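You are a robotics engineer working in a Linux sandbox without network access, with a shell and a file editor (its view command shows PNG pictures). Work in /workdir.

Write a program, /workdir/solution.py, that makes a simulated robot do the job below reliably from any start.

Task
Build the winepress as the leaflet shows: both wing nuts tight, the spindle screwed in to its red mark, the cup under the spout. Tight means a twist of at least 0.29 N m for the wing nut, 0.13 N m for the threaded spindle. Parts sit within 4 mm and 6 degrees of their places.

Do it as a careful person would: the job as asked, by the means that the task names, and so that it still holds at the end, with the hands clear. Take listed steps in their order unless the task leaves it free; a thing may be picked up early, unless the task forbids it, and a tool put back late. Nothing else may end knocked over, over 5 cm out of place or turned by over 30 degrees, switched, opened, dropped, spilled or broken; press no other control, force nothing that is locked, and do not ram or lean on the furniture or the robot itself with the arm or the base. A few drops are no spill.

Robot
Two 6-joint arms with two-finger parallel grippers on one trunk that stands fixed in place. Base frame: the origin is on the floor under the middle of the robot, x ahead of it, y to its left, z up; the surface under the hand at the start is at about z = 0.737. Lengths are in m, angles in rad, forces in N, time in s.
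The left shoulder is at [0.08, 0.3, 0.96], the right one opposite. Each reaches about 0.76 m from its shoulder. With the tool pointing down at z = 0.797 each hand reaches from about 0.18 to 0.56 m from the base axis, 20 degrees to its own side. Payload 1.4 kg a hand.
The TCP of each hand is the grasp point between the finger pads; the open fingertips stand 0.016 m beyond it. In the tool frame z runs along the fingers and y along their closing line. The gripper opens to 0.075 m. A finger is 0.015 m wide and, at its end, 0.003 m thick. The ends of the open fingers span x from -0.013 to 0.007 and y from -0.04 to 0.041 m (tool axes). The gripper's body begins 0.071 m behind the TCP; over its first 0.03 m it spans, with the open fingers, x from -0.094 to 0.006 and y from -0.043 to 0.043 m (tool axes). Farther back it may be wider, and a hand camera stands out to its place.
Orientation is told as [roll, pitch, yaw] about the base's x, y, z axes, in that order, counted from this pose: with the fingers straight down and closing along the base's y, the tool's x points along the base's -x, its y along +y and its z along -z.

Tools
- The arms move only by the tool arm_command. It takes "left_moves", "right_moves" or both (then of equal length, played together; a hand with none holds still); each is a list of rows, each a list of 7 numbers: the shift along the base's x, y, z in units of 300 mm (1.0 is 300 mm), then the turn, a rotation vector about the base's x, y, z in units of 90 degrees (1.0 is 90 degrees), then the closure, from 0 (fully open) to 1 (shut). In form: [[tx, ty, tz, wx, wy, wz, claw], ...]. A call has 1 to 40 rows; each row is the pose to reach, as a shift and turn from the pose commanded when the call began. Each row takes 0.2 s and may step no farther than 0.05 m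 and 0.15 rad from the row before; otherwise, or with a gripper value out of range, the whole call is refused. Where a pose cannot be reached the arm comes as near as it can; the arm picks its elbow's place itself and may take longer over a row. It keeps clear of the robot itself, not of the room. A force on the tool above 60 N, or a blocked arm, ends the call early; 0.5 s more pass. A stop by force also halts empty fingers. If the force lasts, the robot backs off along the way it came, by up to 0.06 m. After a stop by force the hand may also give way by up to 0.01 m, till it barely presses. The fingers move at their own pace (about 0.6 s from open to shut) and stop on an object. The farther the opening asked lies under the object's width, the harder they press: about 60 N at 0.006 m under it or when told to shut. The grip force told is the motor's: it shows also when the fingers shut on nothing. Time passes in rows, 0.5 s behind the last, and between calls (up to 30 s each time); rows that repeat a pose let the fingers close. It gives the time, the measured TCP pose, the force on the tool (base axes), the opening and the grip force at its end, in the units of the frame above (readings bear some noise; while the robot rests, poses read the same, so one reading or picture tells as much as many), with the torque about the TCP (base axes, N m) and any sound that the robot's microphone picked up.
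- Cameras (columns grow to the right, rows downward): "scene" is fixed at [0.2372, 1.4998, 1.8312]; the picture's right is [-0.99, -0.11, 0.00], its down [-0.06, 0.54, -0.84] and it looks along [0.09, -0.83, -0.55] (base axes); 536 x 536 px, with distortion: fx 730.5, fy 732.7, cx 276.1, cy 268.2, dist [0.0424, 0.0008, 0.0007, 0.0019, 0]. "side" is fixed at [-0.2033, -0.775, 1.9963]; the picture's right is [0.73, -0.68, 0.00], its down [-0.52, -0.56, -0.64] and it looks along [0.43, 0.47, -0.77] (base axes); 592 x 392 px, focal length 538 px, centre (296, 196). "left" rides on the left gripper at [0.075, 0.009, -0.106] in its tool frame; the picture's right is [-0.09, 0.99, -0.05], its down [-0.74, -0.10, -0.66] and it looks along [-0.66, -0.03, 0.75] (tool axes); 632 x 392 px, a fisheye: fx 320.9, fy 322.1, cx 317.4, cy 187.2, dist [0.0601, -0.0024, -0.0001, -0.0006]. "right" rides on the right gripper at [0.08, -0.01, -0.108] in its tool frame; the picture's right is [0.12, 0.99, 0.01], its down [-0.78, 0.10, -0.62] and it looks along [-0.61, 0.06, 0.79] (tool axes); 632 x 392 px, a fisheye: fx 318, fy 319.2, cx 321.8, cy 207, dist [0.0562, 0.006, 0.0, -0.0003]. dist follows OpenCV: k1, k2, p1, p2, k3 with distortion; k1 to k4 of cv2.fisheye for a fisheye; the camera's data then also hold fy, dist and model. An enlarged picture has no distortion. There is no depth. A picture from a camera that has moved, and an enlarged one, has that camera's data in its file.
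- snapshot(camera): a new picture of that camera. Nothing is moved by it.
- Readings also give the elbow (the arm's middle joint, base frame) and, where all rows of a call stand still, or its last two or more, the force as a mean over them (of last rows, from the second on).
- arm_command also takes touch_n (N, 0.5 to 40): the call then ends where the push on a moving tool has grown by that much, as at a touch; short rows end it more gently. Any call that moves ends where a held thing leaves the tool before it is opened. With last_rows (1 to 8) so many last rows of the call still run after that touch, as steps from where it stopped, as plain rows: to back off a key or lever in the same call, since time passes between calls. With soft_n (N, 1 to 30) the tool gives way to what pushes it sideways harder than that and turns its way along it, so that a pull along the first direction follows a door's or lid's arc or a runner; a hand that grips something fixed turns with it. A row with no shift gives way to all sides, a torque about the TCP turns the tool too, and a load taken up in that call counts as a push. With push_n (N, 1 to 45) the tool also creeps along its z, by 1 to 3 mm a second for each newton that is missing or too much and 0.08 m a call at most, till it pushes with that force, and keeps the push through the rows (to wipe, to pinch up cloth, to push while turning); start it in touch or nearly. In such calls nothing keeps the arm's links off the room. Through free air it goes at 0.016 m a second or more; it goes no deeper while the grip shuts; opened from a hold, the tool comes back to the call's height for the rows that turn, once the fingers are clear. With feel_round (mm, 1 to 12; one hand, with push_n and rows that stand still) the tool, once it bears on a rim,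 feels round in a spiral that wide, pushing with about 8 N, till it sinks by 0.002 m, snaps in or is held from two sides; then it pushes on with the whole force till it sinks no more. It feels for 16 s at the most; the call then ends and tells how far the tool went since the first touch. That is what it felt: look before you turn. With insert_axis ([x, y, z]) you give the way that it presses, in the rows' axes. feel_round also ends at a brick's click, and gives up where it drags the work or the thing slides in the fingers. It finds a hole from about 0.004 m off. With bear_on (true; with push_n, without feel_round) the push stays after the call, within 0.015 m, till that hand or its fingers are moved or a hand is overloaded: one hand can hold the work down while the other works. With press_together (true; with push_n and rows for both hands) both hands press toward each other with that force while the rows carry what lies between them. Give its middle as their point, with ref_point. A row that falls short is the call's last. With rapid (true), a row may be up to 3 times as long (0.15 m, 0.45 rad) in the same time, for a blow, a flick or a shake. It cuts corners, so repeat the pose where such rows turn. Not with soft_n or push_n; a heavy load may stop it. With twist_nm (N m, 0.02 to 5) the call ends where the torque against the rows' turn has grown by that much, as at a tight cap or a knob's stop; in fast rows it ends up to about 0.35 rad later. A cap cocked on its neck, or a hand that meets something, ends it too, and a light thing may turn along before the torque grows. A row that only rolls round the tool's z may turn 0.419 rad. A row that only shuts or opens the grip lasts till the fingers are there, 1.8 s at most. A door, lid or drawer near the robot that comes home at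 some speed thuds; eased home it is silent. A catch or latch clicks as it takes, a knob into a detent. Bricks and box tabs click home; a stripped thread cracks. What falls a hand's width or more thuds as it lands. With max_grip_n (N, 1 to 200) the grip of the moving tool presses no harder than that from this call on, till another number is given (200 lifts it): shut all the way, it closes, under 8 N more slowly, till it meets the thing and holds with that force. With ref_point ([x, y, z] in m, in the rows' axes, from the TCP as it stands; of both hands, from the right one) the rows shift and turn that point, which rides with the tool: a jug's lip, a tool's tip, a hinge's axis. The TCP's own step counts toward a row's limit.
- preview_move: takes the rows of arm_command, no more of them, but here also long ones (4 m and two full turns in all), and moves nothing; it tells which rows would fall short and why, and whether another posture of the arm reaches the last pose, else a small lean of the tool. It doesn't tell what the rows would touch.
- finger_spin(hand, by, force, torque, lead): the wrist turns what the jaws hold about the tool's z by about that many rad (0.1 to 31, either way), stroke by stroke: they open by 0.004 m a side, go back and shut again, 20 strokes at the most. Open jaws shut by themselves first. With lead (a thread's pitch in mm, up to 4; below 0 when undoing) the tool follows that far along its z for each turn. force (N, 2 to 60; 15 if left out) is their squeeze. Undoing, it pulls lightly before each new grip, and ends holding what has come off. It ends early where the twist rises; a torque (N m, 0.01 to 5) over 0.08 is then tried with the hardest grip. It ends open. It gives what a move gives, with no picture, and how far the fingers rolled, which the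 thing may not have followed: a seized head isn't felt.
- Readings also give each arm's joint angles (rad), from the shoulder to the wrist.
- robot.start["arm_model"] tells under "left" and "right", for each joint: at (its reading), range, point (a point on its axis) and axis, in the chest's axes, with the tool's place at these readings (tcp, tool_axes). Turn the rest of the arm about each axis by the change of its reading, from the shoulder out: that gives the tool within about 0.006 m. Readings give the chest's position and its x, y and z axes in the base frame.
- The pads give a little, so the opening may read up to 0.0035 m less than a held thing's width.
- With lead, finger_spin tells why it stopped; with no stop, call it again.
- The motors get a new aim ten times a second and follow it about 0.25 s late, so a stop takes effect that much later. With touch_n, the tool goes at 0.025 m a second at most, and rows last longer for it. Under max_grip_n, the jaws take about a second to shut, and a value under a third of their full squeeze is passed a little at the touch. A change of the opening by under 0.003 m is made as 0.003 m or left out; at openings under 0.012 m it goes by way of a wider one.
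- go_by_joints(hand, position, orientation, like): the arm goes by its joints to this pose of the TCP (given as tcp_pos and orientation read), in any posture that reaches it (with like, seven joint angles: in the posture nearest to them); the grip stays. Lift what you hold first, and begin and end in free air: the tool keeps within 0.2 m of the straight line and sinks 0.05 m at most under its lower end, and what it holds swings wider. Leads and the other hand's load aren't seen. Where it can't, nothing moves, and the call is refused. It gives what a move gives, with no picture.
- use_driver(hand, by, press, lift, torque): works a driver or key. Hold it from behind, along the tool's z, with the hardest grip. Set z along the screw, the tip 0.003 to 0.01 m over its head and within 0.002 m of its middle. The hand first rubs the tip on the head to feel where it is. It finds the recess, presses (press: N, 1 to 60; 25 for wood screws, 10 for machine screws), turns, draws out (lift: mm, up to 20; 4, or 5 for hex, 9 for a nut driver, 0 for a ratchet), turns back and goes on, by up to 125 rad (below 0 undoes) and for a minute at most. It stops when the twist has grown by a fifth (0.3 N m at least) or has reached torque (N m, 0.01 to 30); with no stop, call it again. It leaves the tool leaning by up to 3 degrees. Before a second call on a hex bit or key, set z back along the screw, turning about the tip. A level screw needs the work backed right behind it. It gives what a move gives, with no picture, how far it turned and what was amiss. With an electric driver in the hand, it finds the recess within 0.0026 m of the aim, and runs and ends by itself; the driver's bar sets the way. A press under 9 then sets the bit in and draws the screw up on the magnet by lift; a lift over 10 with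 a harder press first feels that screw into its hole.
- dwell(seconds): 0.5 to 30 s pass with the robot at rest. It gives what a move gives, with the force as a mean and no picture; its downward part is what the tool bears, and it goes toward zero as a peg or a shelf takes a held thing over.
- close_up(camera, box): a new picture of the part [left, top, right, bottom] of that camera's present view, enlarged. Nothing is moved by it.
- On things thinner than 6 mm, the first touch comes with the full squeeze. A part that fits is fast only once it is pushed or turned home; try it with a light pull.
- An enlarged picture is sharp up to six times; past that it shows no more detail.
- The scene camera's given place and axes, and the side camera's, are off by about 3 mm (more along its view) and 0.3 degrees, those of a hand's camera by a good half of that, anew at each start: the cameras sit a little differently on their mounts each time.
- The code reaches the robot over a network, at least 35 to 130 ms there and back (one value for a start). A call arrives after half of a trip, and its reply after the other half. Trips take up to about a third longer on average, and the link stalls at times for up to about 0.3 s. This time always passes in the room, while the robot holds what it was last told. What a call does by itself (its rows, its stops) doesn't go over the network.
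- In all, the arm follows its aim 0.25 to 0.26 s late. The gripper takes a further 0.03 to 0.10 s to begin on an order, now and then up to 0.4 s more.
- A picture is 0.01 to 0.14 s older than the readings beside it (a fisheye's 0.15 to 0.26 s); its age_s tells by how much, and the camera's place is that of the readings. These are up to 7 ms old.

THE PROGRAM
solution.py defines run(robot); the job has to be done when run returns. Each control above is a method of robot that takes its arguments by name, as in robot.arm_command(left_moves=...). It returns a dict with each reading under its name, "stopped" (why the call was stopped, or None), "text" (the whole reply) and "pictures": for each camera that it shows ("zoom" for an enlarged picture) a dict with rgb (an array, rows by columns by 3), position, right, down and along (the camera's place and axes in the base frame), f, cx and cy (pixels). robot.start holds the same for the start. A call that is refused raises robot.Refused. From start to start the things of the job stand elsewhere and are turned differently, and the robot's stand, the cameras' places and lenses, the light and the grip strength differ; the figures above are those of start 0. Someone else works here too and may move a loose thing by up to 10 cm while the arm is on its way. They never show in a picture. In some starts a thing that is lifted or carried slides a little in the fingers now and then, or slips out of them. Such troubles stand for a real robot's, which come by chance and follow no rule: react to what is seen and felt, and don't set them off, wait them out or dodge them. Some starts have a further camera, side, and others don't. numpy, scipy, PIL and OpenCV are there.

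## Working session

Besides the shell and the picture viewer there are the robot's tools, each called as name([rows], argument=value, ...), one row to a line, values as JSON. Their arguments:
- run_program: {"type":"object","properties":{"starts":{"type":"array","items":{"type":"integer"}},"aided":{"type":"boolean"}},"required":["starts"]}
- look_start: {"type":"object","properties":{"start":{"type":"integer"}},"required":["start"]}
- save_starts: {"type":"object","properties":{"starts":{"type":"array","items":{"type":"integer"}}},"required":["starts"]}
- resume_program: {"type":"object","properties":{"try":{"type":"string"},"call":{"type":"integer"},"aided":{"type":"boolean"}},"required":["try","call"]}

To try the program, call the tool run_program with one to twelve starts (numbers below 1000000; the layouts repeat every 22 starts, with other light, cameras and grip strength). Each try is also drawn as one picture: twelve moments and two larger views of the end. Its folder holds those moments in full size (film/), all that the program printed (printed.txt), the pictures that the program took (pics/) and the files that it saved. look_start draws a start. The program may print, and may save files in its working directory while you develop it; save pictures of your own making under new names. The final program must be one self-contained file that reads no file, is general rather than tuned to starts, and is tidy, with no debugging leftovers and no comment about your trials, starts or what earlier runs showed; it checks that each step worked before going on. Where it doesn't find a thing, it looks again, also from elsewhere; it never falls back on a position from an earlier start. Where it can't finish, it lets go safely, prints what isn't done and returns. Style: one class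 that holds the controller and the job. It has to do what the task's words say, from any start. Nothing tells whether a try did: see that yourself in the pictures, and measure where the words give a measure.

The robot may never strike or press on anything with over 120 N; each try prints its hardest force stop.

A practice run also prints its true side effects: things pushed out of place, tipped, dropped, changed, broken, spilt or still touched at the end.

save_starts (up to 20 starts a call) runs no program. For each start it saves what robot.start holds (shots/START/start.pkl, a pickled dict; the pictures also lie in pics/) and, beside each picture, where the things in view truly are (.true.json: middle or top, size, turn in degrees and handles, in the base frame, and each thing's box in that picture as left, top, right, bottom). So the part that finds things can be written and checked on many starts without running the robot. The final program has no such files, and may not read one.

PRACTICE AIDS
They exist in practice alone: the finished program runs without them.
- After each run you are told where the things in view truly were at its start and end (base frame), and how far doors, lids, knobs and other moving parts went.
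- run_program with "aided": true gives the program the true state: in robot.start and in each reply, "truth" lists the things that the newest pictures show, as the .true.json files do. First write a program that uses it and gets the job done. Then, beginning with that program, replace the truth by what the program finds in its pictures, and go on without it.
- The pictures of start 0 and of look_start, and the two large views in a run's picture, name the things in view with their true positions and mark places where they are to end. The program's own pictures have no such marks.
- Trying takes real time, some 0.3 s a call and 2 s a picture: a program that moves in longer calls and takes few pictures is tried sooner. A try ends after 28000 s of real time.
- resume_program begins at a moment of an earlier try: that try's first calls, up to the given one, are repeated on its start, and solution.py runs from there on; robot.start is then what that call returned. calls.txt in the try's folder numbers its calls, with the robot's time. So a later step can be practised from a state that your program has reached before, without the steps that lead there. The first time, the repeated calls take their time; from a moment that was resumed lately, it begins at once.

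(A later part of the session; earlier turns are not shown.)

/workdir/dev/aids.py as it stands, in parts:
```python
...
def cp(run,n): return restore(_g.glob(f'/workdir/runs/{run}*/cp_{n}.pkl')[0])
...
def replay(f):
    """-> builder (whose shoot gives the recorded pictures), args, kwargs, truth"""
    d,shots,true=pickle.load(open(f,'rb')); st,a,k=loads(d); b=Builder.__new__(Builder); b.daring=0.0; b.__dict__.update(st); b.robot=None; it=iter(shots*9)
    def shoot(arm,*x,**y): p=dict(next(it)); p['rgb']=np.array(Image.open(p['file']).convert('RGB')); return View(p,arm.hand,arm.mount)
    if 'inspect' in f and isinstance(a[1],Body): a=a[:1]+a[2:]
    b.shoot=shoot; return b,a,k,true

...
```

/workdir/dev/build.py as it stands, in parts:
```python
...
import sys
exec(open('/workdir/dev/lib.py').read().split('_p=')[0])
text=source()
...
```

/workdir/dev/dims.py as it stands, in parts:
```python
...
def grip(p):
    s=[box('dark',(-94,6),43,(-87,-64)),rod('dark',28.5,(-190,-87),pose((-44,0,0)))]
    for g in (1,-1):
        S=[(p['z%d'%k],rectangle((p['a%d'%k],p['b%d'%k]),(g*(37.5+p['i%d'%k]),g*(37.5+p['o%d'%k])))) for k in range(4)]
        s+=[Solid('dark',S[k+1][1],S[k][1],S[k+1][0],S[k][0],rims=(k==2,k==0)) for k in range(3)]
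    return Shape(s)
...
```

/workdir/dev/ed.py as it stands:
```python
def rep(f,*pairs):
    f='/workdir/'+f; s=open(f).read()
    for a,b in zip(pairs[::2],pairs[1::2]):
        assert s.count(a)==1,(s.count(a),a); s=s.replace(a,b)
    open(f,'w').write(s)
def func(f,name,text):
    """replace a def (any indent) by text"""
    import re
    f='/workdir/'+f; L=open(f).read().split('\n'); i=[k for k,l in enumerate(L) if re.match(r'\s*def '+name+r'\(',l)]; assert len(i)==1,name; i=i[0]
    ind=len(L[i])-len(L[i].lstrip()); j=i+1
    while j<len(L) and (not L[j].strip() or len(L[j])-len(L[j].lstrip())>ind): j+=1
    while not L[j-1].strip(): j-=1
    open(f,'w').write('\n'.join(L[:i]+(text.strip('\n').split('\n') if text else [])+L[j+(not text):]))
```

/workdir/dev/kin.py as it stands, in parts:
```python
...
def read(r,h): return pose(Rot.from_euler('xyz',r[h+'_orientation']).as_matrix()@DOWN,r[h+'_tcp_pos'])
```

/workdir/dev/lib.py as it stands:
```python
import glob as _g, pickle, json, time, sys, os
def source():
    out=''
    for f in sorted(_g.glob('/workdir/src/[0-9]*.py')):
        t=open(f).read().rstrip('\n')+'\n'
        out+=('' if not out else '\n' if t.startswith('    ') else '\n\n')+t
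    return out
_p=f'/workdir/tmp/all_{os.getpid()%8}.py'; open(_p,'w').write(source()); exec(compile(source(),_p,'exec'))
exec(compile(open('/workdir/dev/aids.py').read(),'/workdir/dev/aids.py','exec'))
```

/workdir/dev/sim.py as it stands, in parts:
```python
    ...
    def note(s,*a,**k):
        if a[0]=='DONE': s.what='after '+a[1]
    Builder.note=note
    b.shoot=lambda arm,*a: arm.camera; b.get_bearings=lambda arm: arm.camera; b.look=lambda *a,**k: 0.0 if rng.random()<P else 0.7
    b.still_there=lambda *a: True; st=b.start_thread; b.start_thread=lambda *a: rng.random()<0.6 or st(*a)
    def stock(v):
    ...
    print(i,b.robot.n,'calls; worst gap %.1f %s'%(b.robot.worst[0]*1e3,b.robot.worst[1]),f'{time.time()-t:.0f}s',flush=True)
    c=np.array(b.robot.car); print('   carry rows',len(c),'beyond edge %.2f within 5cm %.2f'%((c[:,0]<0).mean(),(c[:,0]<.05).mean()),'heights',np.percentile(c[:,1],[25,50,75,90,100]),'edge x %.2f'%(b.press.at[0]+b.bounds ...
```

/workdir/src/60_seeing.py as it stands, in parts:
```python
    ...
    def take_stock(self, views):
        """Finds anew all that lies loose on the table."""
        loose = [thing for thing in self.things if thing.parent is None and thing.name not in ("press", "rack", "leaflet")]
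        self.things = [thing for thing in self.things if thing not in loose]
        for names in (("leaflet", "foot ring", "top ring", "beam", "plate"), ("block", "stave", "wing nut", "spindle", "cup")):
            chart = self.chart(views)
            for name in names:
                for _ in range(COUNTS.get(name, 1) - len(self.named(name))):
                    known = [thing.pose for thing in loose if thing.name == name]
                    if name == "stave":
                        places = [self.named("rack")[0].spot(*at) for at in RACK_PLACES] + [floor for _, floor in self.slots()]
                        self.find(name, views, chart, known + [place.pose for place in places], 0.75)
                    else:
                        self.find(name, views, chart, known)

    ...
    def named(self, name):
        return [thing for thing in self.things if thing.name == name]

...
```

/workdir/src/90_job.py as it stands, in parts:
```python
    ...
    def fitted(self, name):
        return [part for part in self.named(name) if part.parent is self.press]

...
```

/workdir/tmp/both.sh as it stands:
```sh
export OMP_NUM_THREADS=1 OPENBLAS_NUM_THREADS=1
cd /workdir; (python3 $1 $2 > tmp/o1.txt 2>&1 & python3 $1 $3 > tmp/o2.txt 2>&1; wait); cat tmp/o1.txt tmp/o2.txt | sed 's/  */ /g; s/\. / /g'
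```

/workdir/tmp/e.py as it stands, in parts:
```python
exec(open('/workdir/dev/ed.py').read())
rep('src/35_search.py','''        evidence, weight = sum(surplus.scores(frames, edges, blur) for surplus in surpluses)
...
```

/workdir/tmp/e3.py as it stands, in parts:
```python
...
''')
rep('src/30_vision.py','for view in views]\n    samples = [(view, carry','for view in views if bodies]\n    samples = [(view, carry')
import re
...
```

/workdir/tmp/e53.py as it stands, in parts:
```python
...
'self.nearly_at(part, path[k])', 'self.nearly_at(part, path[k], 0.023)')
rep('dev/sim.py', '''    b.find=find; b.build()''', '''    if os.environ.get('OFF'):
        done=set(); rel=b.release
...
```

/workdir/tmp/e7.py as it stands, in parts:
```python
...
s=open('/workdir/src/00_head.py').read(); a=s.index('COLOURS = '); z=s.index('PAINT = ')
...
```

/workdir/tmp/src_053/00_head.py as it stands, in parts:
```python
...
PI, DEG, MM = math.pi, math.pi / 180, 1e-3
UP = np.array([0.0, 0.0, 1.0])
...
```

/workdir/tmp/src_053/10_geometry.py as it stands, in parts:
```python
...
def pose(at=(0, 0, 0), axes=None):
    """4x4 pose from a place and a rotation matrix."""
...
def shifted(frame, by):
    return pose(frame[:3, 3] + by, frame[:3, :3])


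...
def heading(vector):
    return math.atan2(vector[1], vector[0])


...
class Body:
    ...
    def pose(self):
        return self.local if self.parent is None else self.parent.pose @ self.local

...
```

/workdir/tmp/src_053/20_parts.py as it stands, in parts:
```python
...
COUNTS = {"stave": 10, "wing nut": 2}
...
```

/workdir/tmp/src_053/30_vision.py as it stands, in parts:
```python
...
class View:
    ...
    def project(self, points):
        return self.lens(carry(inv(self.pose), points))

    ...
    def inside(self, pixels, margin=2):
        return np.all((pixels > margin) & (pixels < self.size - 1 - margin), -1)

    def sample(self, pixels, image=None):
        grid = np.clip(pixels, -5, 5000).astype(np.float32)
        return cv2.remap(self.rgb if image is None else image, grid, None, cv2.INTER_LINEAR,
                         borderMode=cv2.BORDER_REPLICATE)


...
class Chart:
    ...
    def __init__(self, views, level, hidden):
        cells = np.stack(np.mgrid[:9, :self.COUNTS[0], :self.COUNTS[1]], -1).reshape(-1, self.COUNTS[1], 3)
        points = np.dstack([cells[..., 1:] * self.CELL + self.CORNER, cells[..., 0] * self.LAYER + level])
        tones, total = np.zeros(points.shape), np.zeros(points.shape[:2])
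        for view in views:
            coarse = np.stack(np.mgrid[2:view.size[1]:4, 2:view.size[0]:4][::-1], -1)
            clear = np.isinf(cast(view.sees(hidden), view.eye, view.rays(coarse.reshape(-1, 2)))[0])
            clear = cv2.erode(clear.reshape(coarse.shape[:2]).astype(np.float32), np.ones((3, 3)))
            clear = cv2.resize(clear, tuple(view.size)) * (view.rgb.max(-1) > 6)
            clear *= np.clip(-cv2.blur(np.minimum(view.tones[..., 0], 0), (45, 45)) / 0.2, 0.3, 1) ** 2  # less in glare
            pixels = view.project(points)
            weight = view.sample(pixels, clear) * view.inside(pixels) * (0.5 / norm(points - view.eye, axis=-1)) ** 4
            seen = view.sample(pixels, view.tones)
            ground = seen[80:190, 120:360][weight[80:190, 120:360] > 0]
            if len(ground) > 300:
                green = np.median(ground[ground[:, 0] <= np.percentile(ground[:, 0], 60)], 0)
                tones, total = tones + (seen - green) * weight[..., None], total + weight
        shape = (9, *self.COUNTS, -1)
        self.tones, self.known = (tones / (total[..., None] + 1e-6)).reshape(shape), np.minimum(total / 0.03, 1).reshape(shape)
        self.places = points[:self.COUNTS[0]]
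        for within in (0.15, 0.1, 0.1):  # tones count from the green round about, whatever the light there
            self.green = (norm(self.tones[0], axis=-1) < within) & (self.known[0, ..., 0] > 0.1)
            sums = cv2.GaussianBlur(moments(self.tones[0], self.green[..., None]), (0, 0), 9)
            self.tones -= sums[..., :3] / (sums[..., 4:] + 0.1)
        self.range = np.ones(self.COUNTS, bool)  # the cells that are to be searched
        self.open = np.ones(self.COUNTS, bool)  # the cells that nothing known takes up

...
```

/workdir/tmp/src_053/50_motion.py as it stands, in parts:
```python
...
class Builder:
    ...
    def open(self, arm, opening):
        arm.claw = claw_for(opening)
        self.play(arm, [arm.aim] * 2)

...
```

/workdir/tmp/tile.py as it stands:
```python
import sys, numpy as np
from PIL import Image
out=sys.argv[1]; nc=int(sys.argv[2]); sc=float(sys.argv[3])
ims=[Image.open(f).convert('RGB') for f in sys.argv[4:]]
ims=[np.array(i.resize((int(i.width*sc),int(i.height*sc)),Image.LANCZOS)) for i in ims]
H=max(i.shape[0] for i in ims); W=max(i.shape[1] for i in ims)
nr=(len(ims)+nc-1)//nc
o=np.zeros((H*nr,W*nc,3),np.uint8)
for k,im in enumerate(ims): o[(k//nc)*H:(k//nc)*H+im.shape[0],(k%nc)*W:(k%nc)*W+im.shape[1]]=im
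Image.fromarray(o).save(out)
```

View /workdir/tmp/c.png

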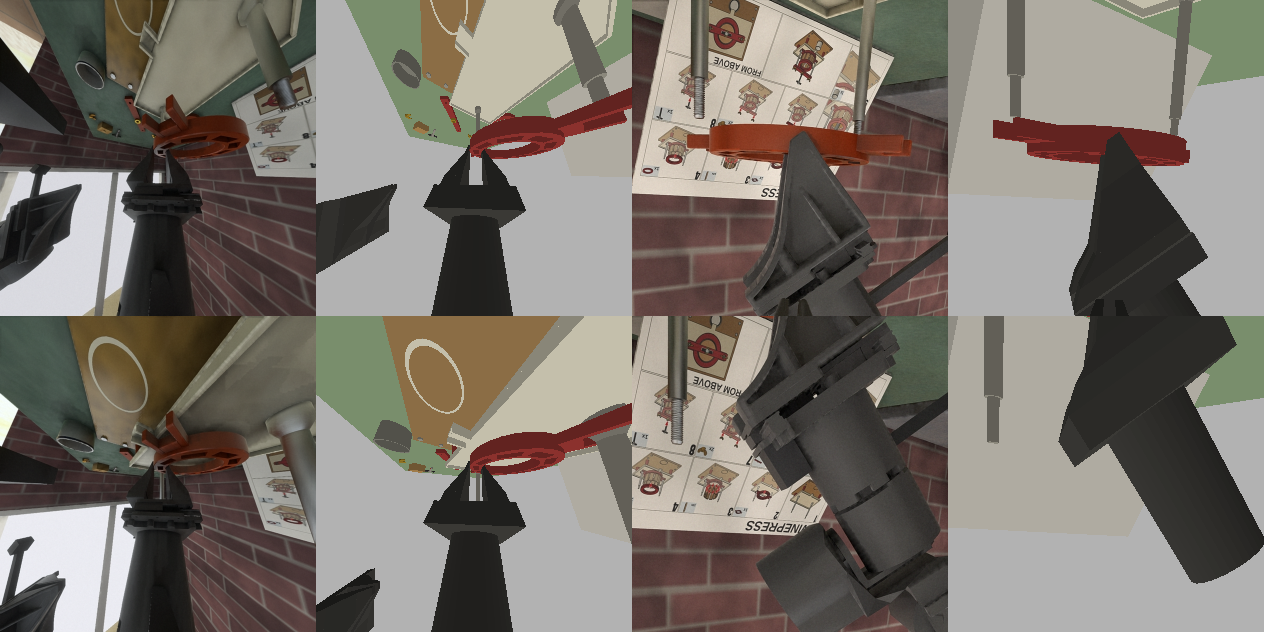

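```bash
cd /workdir && grep -v "^   leg" runs/053_start78/log.txt | sed -n 2,9p | cut -c1-170; cat > tmp/a.py <<'EOF'
exec(open('/workdir/dev/lib.py').read())
import re
N=lambda f:int(re.findall(r'\d+',f)[-1])
b=cp('053_start78',26); r=b.named('foot ring')[0]; print(heading(r.pose[:3,0])/DEG)
for f in sorted(_g.glob('runs/053_start78/rec/sight*.pkl'),key=N)[:4]:
    b,a,k,t=replay(f); print(N(f),heading(a[1].pose[:3,0])/DEG, a[0].grip.at,a[0].grip.azimuth)
EOF
python3 tmp/a.py; ls runs/053_start78/look[23]?.jpg; python3 tmp/tile.py tmp/a.png 2 1 runs/053_start78/look[23]?.jpg
```

```text
full rack 1.54 0 [0.29, 0.294, 0.782]; 66 leaflet 1.36 0 [0.781, 0.221, 0.879]; foot ring 1.14 0.99 [0.524, 0.188, 0.751]; top ring 1.58 0 [0.654, -0.172, 0.75]; beam 1.5
plan foot ring 1.1 left 216 38 1.5; -;
  look29 l[2.4 2.8 -0.8|-0.3 0.2 0.2] foot[-0.1 -0.5 -0.0|0.0 -0.1 -0.3] 49/51 40/47 38/46
  look31 l[0.2 0.2 -0.1|-0.1 -0.1 0.0] foot[0.2 0.2 -0.1|0.0 -0.1 0.1] 45/50 36/45 44/50
closed 21.9 21.8 [0.5 -0.0 -0.5|0.0 -0.0 0.2]
  look35 l[0.0 0.0 0.0|0.0 0.0 0.0] foot[-0.1 -0.1 0.3|0.1 -0.1 -0.0] 47/47
in hand [-0.0 -0.1 -0.5|-0.1 0.2 0.1]
  look41 l[0.5 -2.0 2.4|0.3 0.1 0.1] foot[-0.1 -0.3 0.2|-0.2 0.1 -0.2] 50/54
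72.1927593569836
29 72.19275935698359 (-33.73887348158795, 46.43757547712198, 13.498054880807725) 216
31 71.8915547382839 (-33.73887348158795, 46.43757547712198, 13.498054880807725) 216
323 145.81904955542012 (-17.737575477121975, 54.59064403534182, 13.498054880807725) 198
325 145.6191835752079 (-17.737575477121975, 54.59064403534182, 13.498054880807725) 198
runs/053_start78/look29.jpg
runs/053_start78/look31.jpg
runs/053_start78/look35.jpg
```

View /workdir/tmp/a.png

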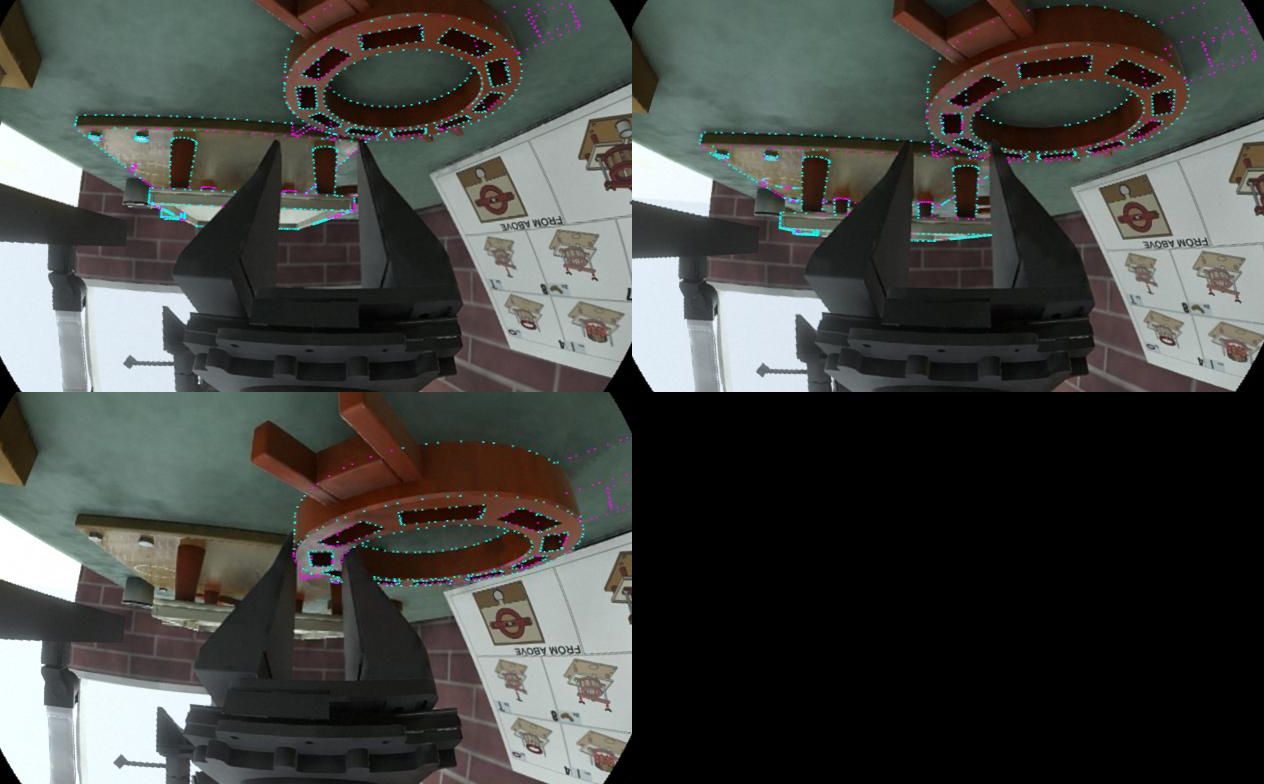

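```bash
cd /workdir && cat > tmp/e1.py <<'EOF'
exec(open('/workdir/dev/ed.py').read())
rep('src/30_vision.py',
'''        cells = np.stack(np.mgrid[:9, :self.COUNTS[0], :self.COUNTS[1]], -1).reshape(-1, self.COUNTS[1], 3)
        points = np.dstack([cells[..., 1:] * self.CELL + self.CORNER, cells[..., 0] * self.LAYER + level])
        tones, total = np.zeros(points.shape), np.zeros(points.shape[:2])
''','''        self.places = np.dstack([np.dstack(np.indices(self.COUNTS)) * self.CELL + self.CORNER, np.full(self.COUNTS, level)])
        tones, total = [np.zeros((9, *self.COUNTS, count), np.float32) for count in (3, 1)]
''',
'''            pixels = view.project(points)
            weight = view.sample(pixels, clear) * view.inside(pixels) * (0.5 / norm(points - view.eye, axis=-1)) ** 4
            seen = view.sample(pixels, view.tones)
            ground = seen[80:190, 120:360][weight[80:190, 120:360] > 0]
            if len(ground) > 300:
                green = np.median(ground[ground[:, 0] <= np.percentile(ground[:, 0], 60)], 0)
                tones, total = tones + (seen - green) * weight[..., None], total + weight
        shape = (9, *self.COUNTS, -1)
        self.tones, self.known = (tones / (total[..., None] + 1e-6)).reshape(shape), np.minimum(total / 0.03, 1).reshape(shape)
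        self.places = points[:self.COUNTS[0]]
''','''            for layer in range(len(tones)):
                points = self.places + layer * self.LAYER * UP
                pixels = view.project(points)
                weight = view.sample(pixels, clear) * view.inside(pixels) * (0.5 / norm(points - view.eye, axis=-1)) ** 4
                seen = view.sample(pixels, view.tones)
                if not layer:
                    ground = seen[80:190, 120:360][weight[80:190, 120:360] > 0]
                    if len(ground) <= 300:
                        break
                    green = np.median(ground[ground[:, 0] <= np.percentile(ground[:, 0], 60)], 0)
                tones[layer] += (seen - green) * weight[..., None]
                total[layer] += weight[..., None]
        self.tones, self.known = tones / (total + 1e-6), np.minimum(total / 0.03, 1)
''')
EOF
python3 tmp/e1.py; python3 tmp/a.py | cut -c1-420 | grep .; sed -n '/def guesses/,$p' src/30_vision.py | tail -22
```

```text
>> start 86 87 [0, 0] 1
>> load 176 176 [83, 89] 1
press 10 [0.456, -0.035, 0.743] 0.98
>> register 298 187 [83, 179] 12
full rack 1.55 0 [0.291, 0.295, 0.782]; 
>> fix 348 188 [84, 203] 20
leaflet 1.47 0 [0.784, 0.222, 0.879]; foot ring 1.47 1.03 [0.526, 0.189, 0.752]; top ring 1.61 0 [0.655, -0.172, 0.75]; beam 1.54 0 [0.429, -0.284, 0.754]; plate 1.47 0 [0.485, 0.383, 0.771]; block 1.65 0 [0.296, -0.454, 0.76]; wing nut 1.43 0 [0.585, -0.384, 0.749]; wing nut 1.3 0.0 [0.246, -0.393, 0.75]; spindle 1.24 0.57 [0.364, -0.497, 0.751]; cup 1.43 0 [0.275, -0.169, 0.763]; 
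>> stock 348 189 [84, 196] 74
>> chart 348 246 [107, 172] 77
>> fallen 348 268 [108, 244] 125
        seen = np.r_[seen, np.take_along_axis(seen, greenest, 0)].reshape(-1, 5)
        layers[paint == 0] = 9
        stride = 1 + int(part.radius / 0.065)
        busy = cv2.blur(self.known[0, ..., 0] * ~self.green, (int(1.5 * part.radius / self.CELL),) * 2) > 0.03
        cells = np.argwhere((self.range & self.open & busy)[::stride, ::stride]) * stride
        period = PERIOD.get(name, PI)
        yaws = np.arange(0, period + 1e-6, np.clip(0.012 / part.radius, 0.12, 0.5)) - period / 2
        scores, strides = np.zeros((len(yaws), len(cells))), np.array([self.COUNTS[1], 1])
        for row, yaw in enumerate(yaws):
            steps = np.round(carry(turn(z=yaw), points)[:, :2] / self.CELL).astype(int) @ strides
            pattern = seen.take((cells @ strides)[:, None] + steps + layers * self.green.size, 0, mode="clip")
            on, beside = [(points_of / points_of.sum()).astype(np.float32) @ pattern for points_of in (paint > 0, paint == 0)]
            bare = self.green.take((cells @ strides)[:, None] + steps[paint > 0], mode="clip").mean(1)
            scores[row] = (agreement(pattern, due) * (on[:, 4] * beside[:, 4]) ** 0.3 * (1 - bare ** 2)
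                           - 0.3 * norm(beside[:, :2], axis=1) / (beside[:, 4] + 1e-3))
        found = []
        while len(found) < count and scores.size and scores.max() > 0.1:
            row, best = np.unravel_index(scores.argmax(), scores.shape)
            found.append((scores.max(), pose(self.places[tuple(cells[best])]) @ turn(z=yaws[row]) @ part.local))
            near = norm(cells - cells[best], axis=1) * self.CELL < 0.01 + 0.4 * part.radius
            scores[np.ix_(np.abs(wrap(yaws - yaws[row], period + 1e-6)) <= period / 8, near)] = 0
        return found
```

```bash
cd /workdir && timeout 560 bash tmp/both.sh dev/p1.py "0 1 2 3 4 5 6 7 8" "9 10 11 12 13 14 15 16 17" | cut -c1-260
```

```text
Traceback (most recent call last):
 File "/workdir/dev/p1.py", line 28, in <module>
 for i in map(int,sys.argv[1:]): main(i)
 ~~~~^^^
 File "/workdir/dev/p1.py", line 22, in main
 try: step()
 ~~~~^^
 File "/workdir/tmp/all_6.py", line 2377, in set_foot_ring
 self.install(self.loose("foot ring"), *path)
 ~~~~~~~~~~~~^^^^^^^^^^^^^^^^^^^^^^^^^^^^^^^^
 File "/workdir/tmp/all_6.py", line 2362, in install
 move, path = self.retake(parts[0], path) or (self.fetch(parts, path), path)
 ~~~~~~~~~~^^^^^^^^^^^^^
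 File "/workdir/tmp/all_6.py", line 2036, in fetch
 for _, spin in self.ways_to_seat(move.part, path, move.arm).values():
 ~~~~~~~~~~~~~~~~~^^^^^^^^^^^^^^^^^^^^^^^^^^^
 File "/workdir/tmp/all_6.py", line 1773, in ways_to_seat
 return self.ways_to_hold(part, [shifted(path[0].pose, 0.01 * UP), path[-1].pose], True, among, bool(held_by))
 ~~~~~~~~~~~~~~~~~^^^^^^^^^^^^^^^^^^^^^^^^^^^^^^^^^^^^^^^^^^^^^^^^^^^^^^^^^^^^^^^^^^^^^^^^^^^^^^^^^^^^^
 File "/workdir/tmp/all_6.py", line 1757, in ways_to_hold
 stages = frames[:-1] + [shifted(frames[-1], seated * grip.above * MM * UP)]
 ^^^^^^^^^^
AttributeError: 'NoneType' object has no attribute 'above'
Traceback (most recent call last):
 File "/workdir/dev/p1.py", line 28, in <module>
 for i in map(int,sys.argv[1:]): main(i)
 ~~~~^^^
 File "/workdir/dev/p1.py", line 22, in main
 try: step()
 ~~~~^^
 File "/workdir/tmp/all_7.py", line 2377, in set_foot_ring
 self.install(self.loose("foot ring"), *path)
 ~~~~~~~~~~~~^^^^^^^^^^^^^^^^^^^^^^^^^^^^^^^^
 File "/workdir/tmp/all_7.py", line 2362, in install
 move, path = self.retake(parts[0], path) or (self.fetch(parts, path), path)
 ~~~~~~~~~~^^^^^^^^^^^^^
 File "/workdir/tmp/all_7.py", line 2036, in fetch
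 for _, spin in self.ways_to_seat(move.part, path, move.arm).values():
 ~~~~~~~~~~~~~~~~~^^^^^^^^^^^^^^^^^^^^^^^^^^^
 File "/workdir/tmp/all_7.py", line 1773, in ways_to_seat
 return self.ways_to_hold(part, [shifted(path[0].pose, 0.01 * UP), path[-1].pose], True, among, bool(held_by))
 ~~~~~~~~~~~~~~~~~^^^^^^^^^^^^^^^^^^^^^^^^^^^^^^^^^^^^^^^^^^^^^^^^^^^^^^^^^^^^^^^^^^^^^^^^^^^^^^^^^^^^^
 File "/workdir/tmp/all_7.py", line 1757, in ways_to_hold
 stages = frames[:-1] + [shifted(frames[-1], seated * grip.above * MM * UP)]
 ^^^^^^^^^^
AttributeError: 'NoneType' object has no attribute 'above'
```

```bash
cd /workdir; python3 - <<'EOF'
exec(open('/workdir/dev/ed.py').read())
rep('dev/sim.py',"        if a[0]=='DONE': s.what='after '+a[1]\n","""        if a[0]=='DONE': s.what='after '+a[1]
        if a[0]=='plan' and a[1] in os.environ.get('PLAN',''): print('  ',*a[1:])
        if a[:2]==('DONE','set the cup') and os.environ.get('NUDGE'): t=s.fitted('top ring')[0]; t.local=shifted(t.local,[0.005,0,0])
""","    c=np.array(b.robot.car); print","    if os.environ.get('CAR'): c=np.array(b.robot.car); print")
EOF
PLAN="foot ring" NUDGE=1 timeout 570 bash tmp/both.sh dev/sim.py "0 1 2 3 4 5 6 7 8" "9 10 11 12 13 14 15 16 17" | uniq | cut -c1-140
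```

```text
 foot ring 1.0 right -36 38 1.5; -;
0 729 calls; worst gap -7.9 after set the beam lay_down 36s
 foot ring -; -;
 foot ring -; 3.0 right 162 43 1.5;
 foot ring 1.3 right -36 48 1.5; -;
1 792 calls; worst gap -7.6 after set the beam lay_down 39s
 foot ring 1.6 left 216 48 1.5; -;
2 782 calls; worst gap -6.2 after tighten the right wing nut lay_down 34s
 foot ring -; 3.8 left 234 32 1.5;
 foot ring 1.8 left 216 58 1.5; -;
3 802 calls; worst gap -8.5 after set the beam lay_down 42s
 foot ring -; -;
 foot ring 1.5 right -36 43 1.5; -;
4 796 calls; worst gap -7.3 after set the beam lay_down 40s
 foot ring 4.6 left 162 32 1.5; 3.3 left 36 43 1.5;
 foot ring 1.2 left 216 38 1.5; -;
5 747 calls; worst gap -5.6 after tighten the right wing nut lay_down 36s
 foot ring -; -;
 foot ring 1.1 right -36 48 1.5; -;
6 765 calls; worst gap -7.4 after tighten the right wing nut lay_down 39s
 foot ring -; 4.0 right 234 43 1.5;
 foot ring 2.5 right -36 48 1.5; -;
7 769 calls; worst gap -7.9 after tighten the left wing nut lay_down 35s
 foot ring 3.7 right -54 48 1.5; 4.7 right -54 48 1.5;
8 805 calls; worst gap -9.0 after tighten the left wing nut lay_down 43s
 foot ring -; -;
 foot ring 2.1 right 234 48 1.5; -;
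9 856 calls; worst gap -8.4 after set the beam lay_down 47s
 foot ring -; 5.8 left 144 53 1.5;
 foot ring 1.7 left 216 48 1.5; -;
10 757 calls; worst gap -8.1 after tighten the left wing nut lay_down 50s
 foot ring -; 2.2 right 144 38 1.5;
 foot ring 0.9 right -36 38 1.5; -;
11 732 calls; worst gap -6.3 after tighten the left wing nut lay_down 34s
 foot ring 1.0 left 198 38 1.5; -;
12 821 calls; worst gap -8.4 after tighten the left wing nut lay_down 50s
 foot ring 1.1 right -18 43 1.5; -;
13 765 calls; worst gap -8.3 after tighten the left wing nut lay_down 35s
 foot ring 1.9 right -54 48 1.5; -;
14 759 calls; worst gap -6.9 after set the beam lay_down 38s
 foot ring 1.0 right -54 48 1.5; -;
15 873 calls; worst gap -8.1 after tighten the left wing nut lay_down 47s
 foot ring 1.3 right 234 43 1.5; -;
16 830 calls; worst gap -6.2 after tighten the left wing nut lay_down 47s
 foot ring 1.0 right -36 38 1.5; -;
Trying to tighten the right wing nut: no way to take the wing nut to its place.
17 851 calls; worst gap -9.0 after tighten the left wing nut lay_down 48s
```

```bash
cd /workdir && du -sh . && ls && wc -l src/*.py && cat dev/build.py && cat dev/go.py && free -m && df -h /workdir | tail -1
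```

```text
8.7G	.
dev
pics
runs
shots
solution.py
src
src_bak1
start0
state
tmp
    23 src/00_head.py
   259 src/10_geometry.py
   140 src/20_parts.py
   376 src/30_vision.py
   101 src/35_search.py
   224 src/40_arm.py
    93 src/45_grips.py
   204 src/50_motion.py
   310 src/60_seeing.py
   309 src/70_handling.py
   172 src/75_placing.py
   124 src/80_screwing.py
   140 src/90_job.py
  2475 total
"""build.py [experiment.py] [NAME=VALUE ...] -> /workdir/solution.py"""
import sys
exec(open('/workdir/dev/lib.py').read().split('_p=')[0])
text=source()
for a in sys.argv[1:]:
    if a==sys.argv[1]: text+='\n'+open('/workdir/dev/aids.py').read()
    text+='\n'+(a if '=' in a else open(a).read())+'\n'
compile(text,'solution.py','exec'); open('/workdir/solution.py','w').write(text); print(len(text.splitlines()),'lines')
CP=None; PREP=lambda b:0; FIRST=0; LAST=99; ONLY=None; MAXFAIL=3
class Enough(BaseException): pass
def run(robot):
    import traceback, builtins
    b=begin(robot,CP); PREP(b); out=sys.stdout; sys.stdout=open('log.txt','w'); t0=time.time(); fails=[]; last=['']
    steps=[s for k,s in enumerate(b.steps()) if ((k in ONLY) if ONLY else FIRST<=k<=LAST)]
    Builder.steps=lambda s: steps
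    def pr(*a,**k):
        k['flush']=True
        if a and a[0]=='DONE': last[0]=a[1]; return mark(b,f'{a[1]} real {time.time()-t0:.0f}')
        builtins.print(*a,**k)
        if a and str(a[0]).startswith('Trying'):
            fails.append(f'@{b.robot.n}'+a[0].split(':')[1].replace(' the','')[:34]); mark(b,'FAIL')
            if len(fails)>=MAXFAIL: raise Enough
    globals()['print']=pr
    try: b.build()
    except Enough: pass
    except Exception as e:
        traceback.print_exc(file=sys.stdout); mark(b,'CRASH'); fails.append('CRASH '+repr(e))
    sys.stdout=out; print('last:',last[0],*fails,'real',round(time.time()-t0))
               total        used        free      shared  buff/cache   available
Mem:            3983         379        3425          13         441        3603
Swap:              0           0           0
/dev/vda        252G   11G   71G  13% /
```

```bash
cd /workdir; ls runs | tail -15
```

```text
052_start67
052_start68
052_start80
053_start102
053_start48
053_start51
053_start52
053_start59
053_start61
053_start66
053_start76
053_start77
053_start78
053_start82
053_start84
```

```bash
cd /workdir && rm -rf runs/*/rec runs/*/look*.jpg && du -sh runs pics shots tmp state && du -sh runs/* | sort -h | tail -5; ls runs/053_start48 | head -20; du -sh runs/053_start48/*|sort -h | tail -4
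```

```text
4.6G	runs
4.0K	pics
177M	shots
42M	tmp
340M	state
279M	runs/053_start48
289M	runs/053_start76
304M	runs/053_start61
309M	runs/053_start77
331M	runs/053_start78
calls.txt
cp_106.pkl
cp_1072.pkl
cp_1079.pkl
cp_1461.pkl
cp_148.pkl
cp_1754.pkl
cp_1798.pkl
cp_1824.pkl
cp_184.pkl
cp_26.pkl
cp_283.pkl
cp_322.pkl
cp_357.pkl
cp_394.pkl
cp_425.pkl
cp_452.pkl
cp_545.pkl
cp_587.pkl
cp_613.pkl
332K	runs/053_start48/cp_1079.pkl
1.4M	runs/053_start48/film.png
2.6M	runs/053_start48/film
268M	runs/053_start48/pics
```

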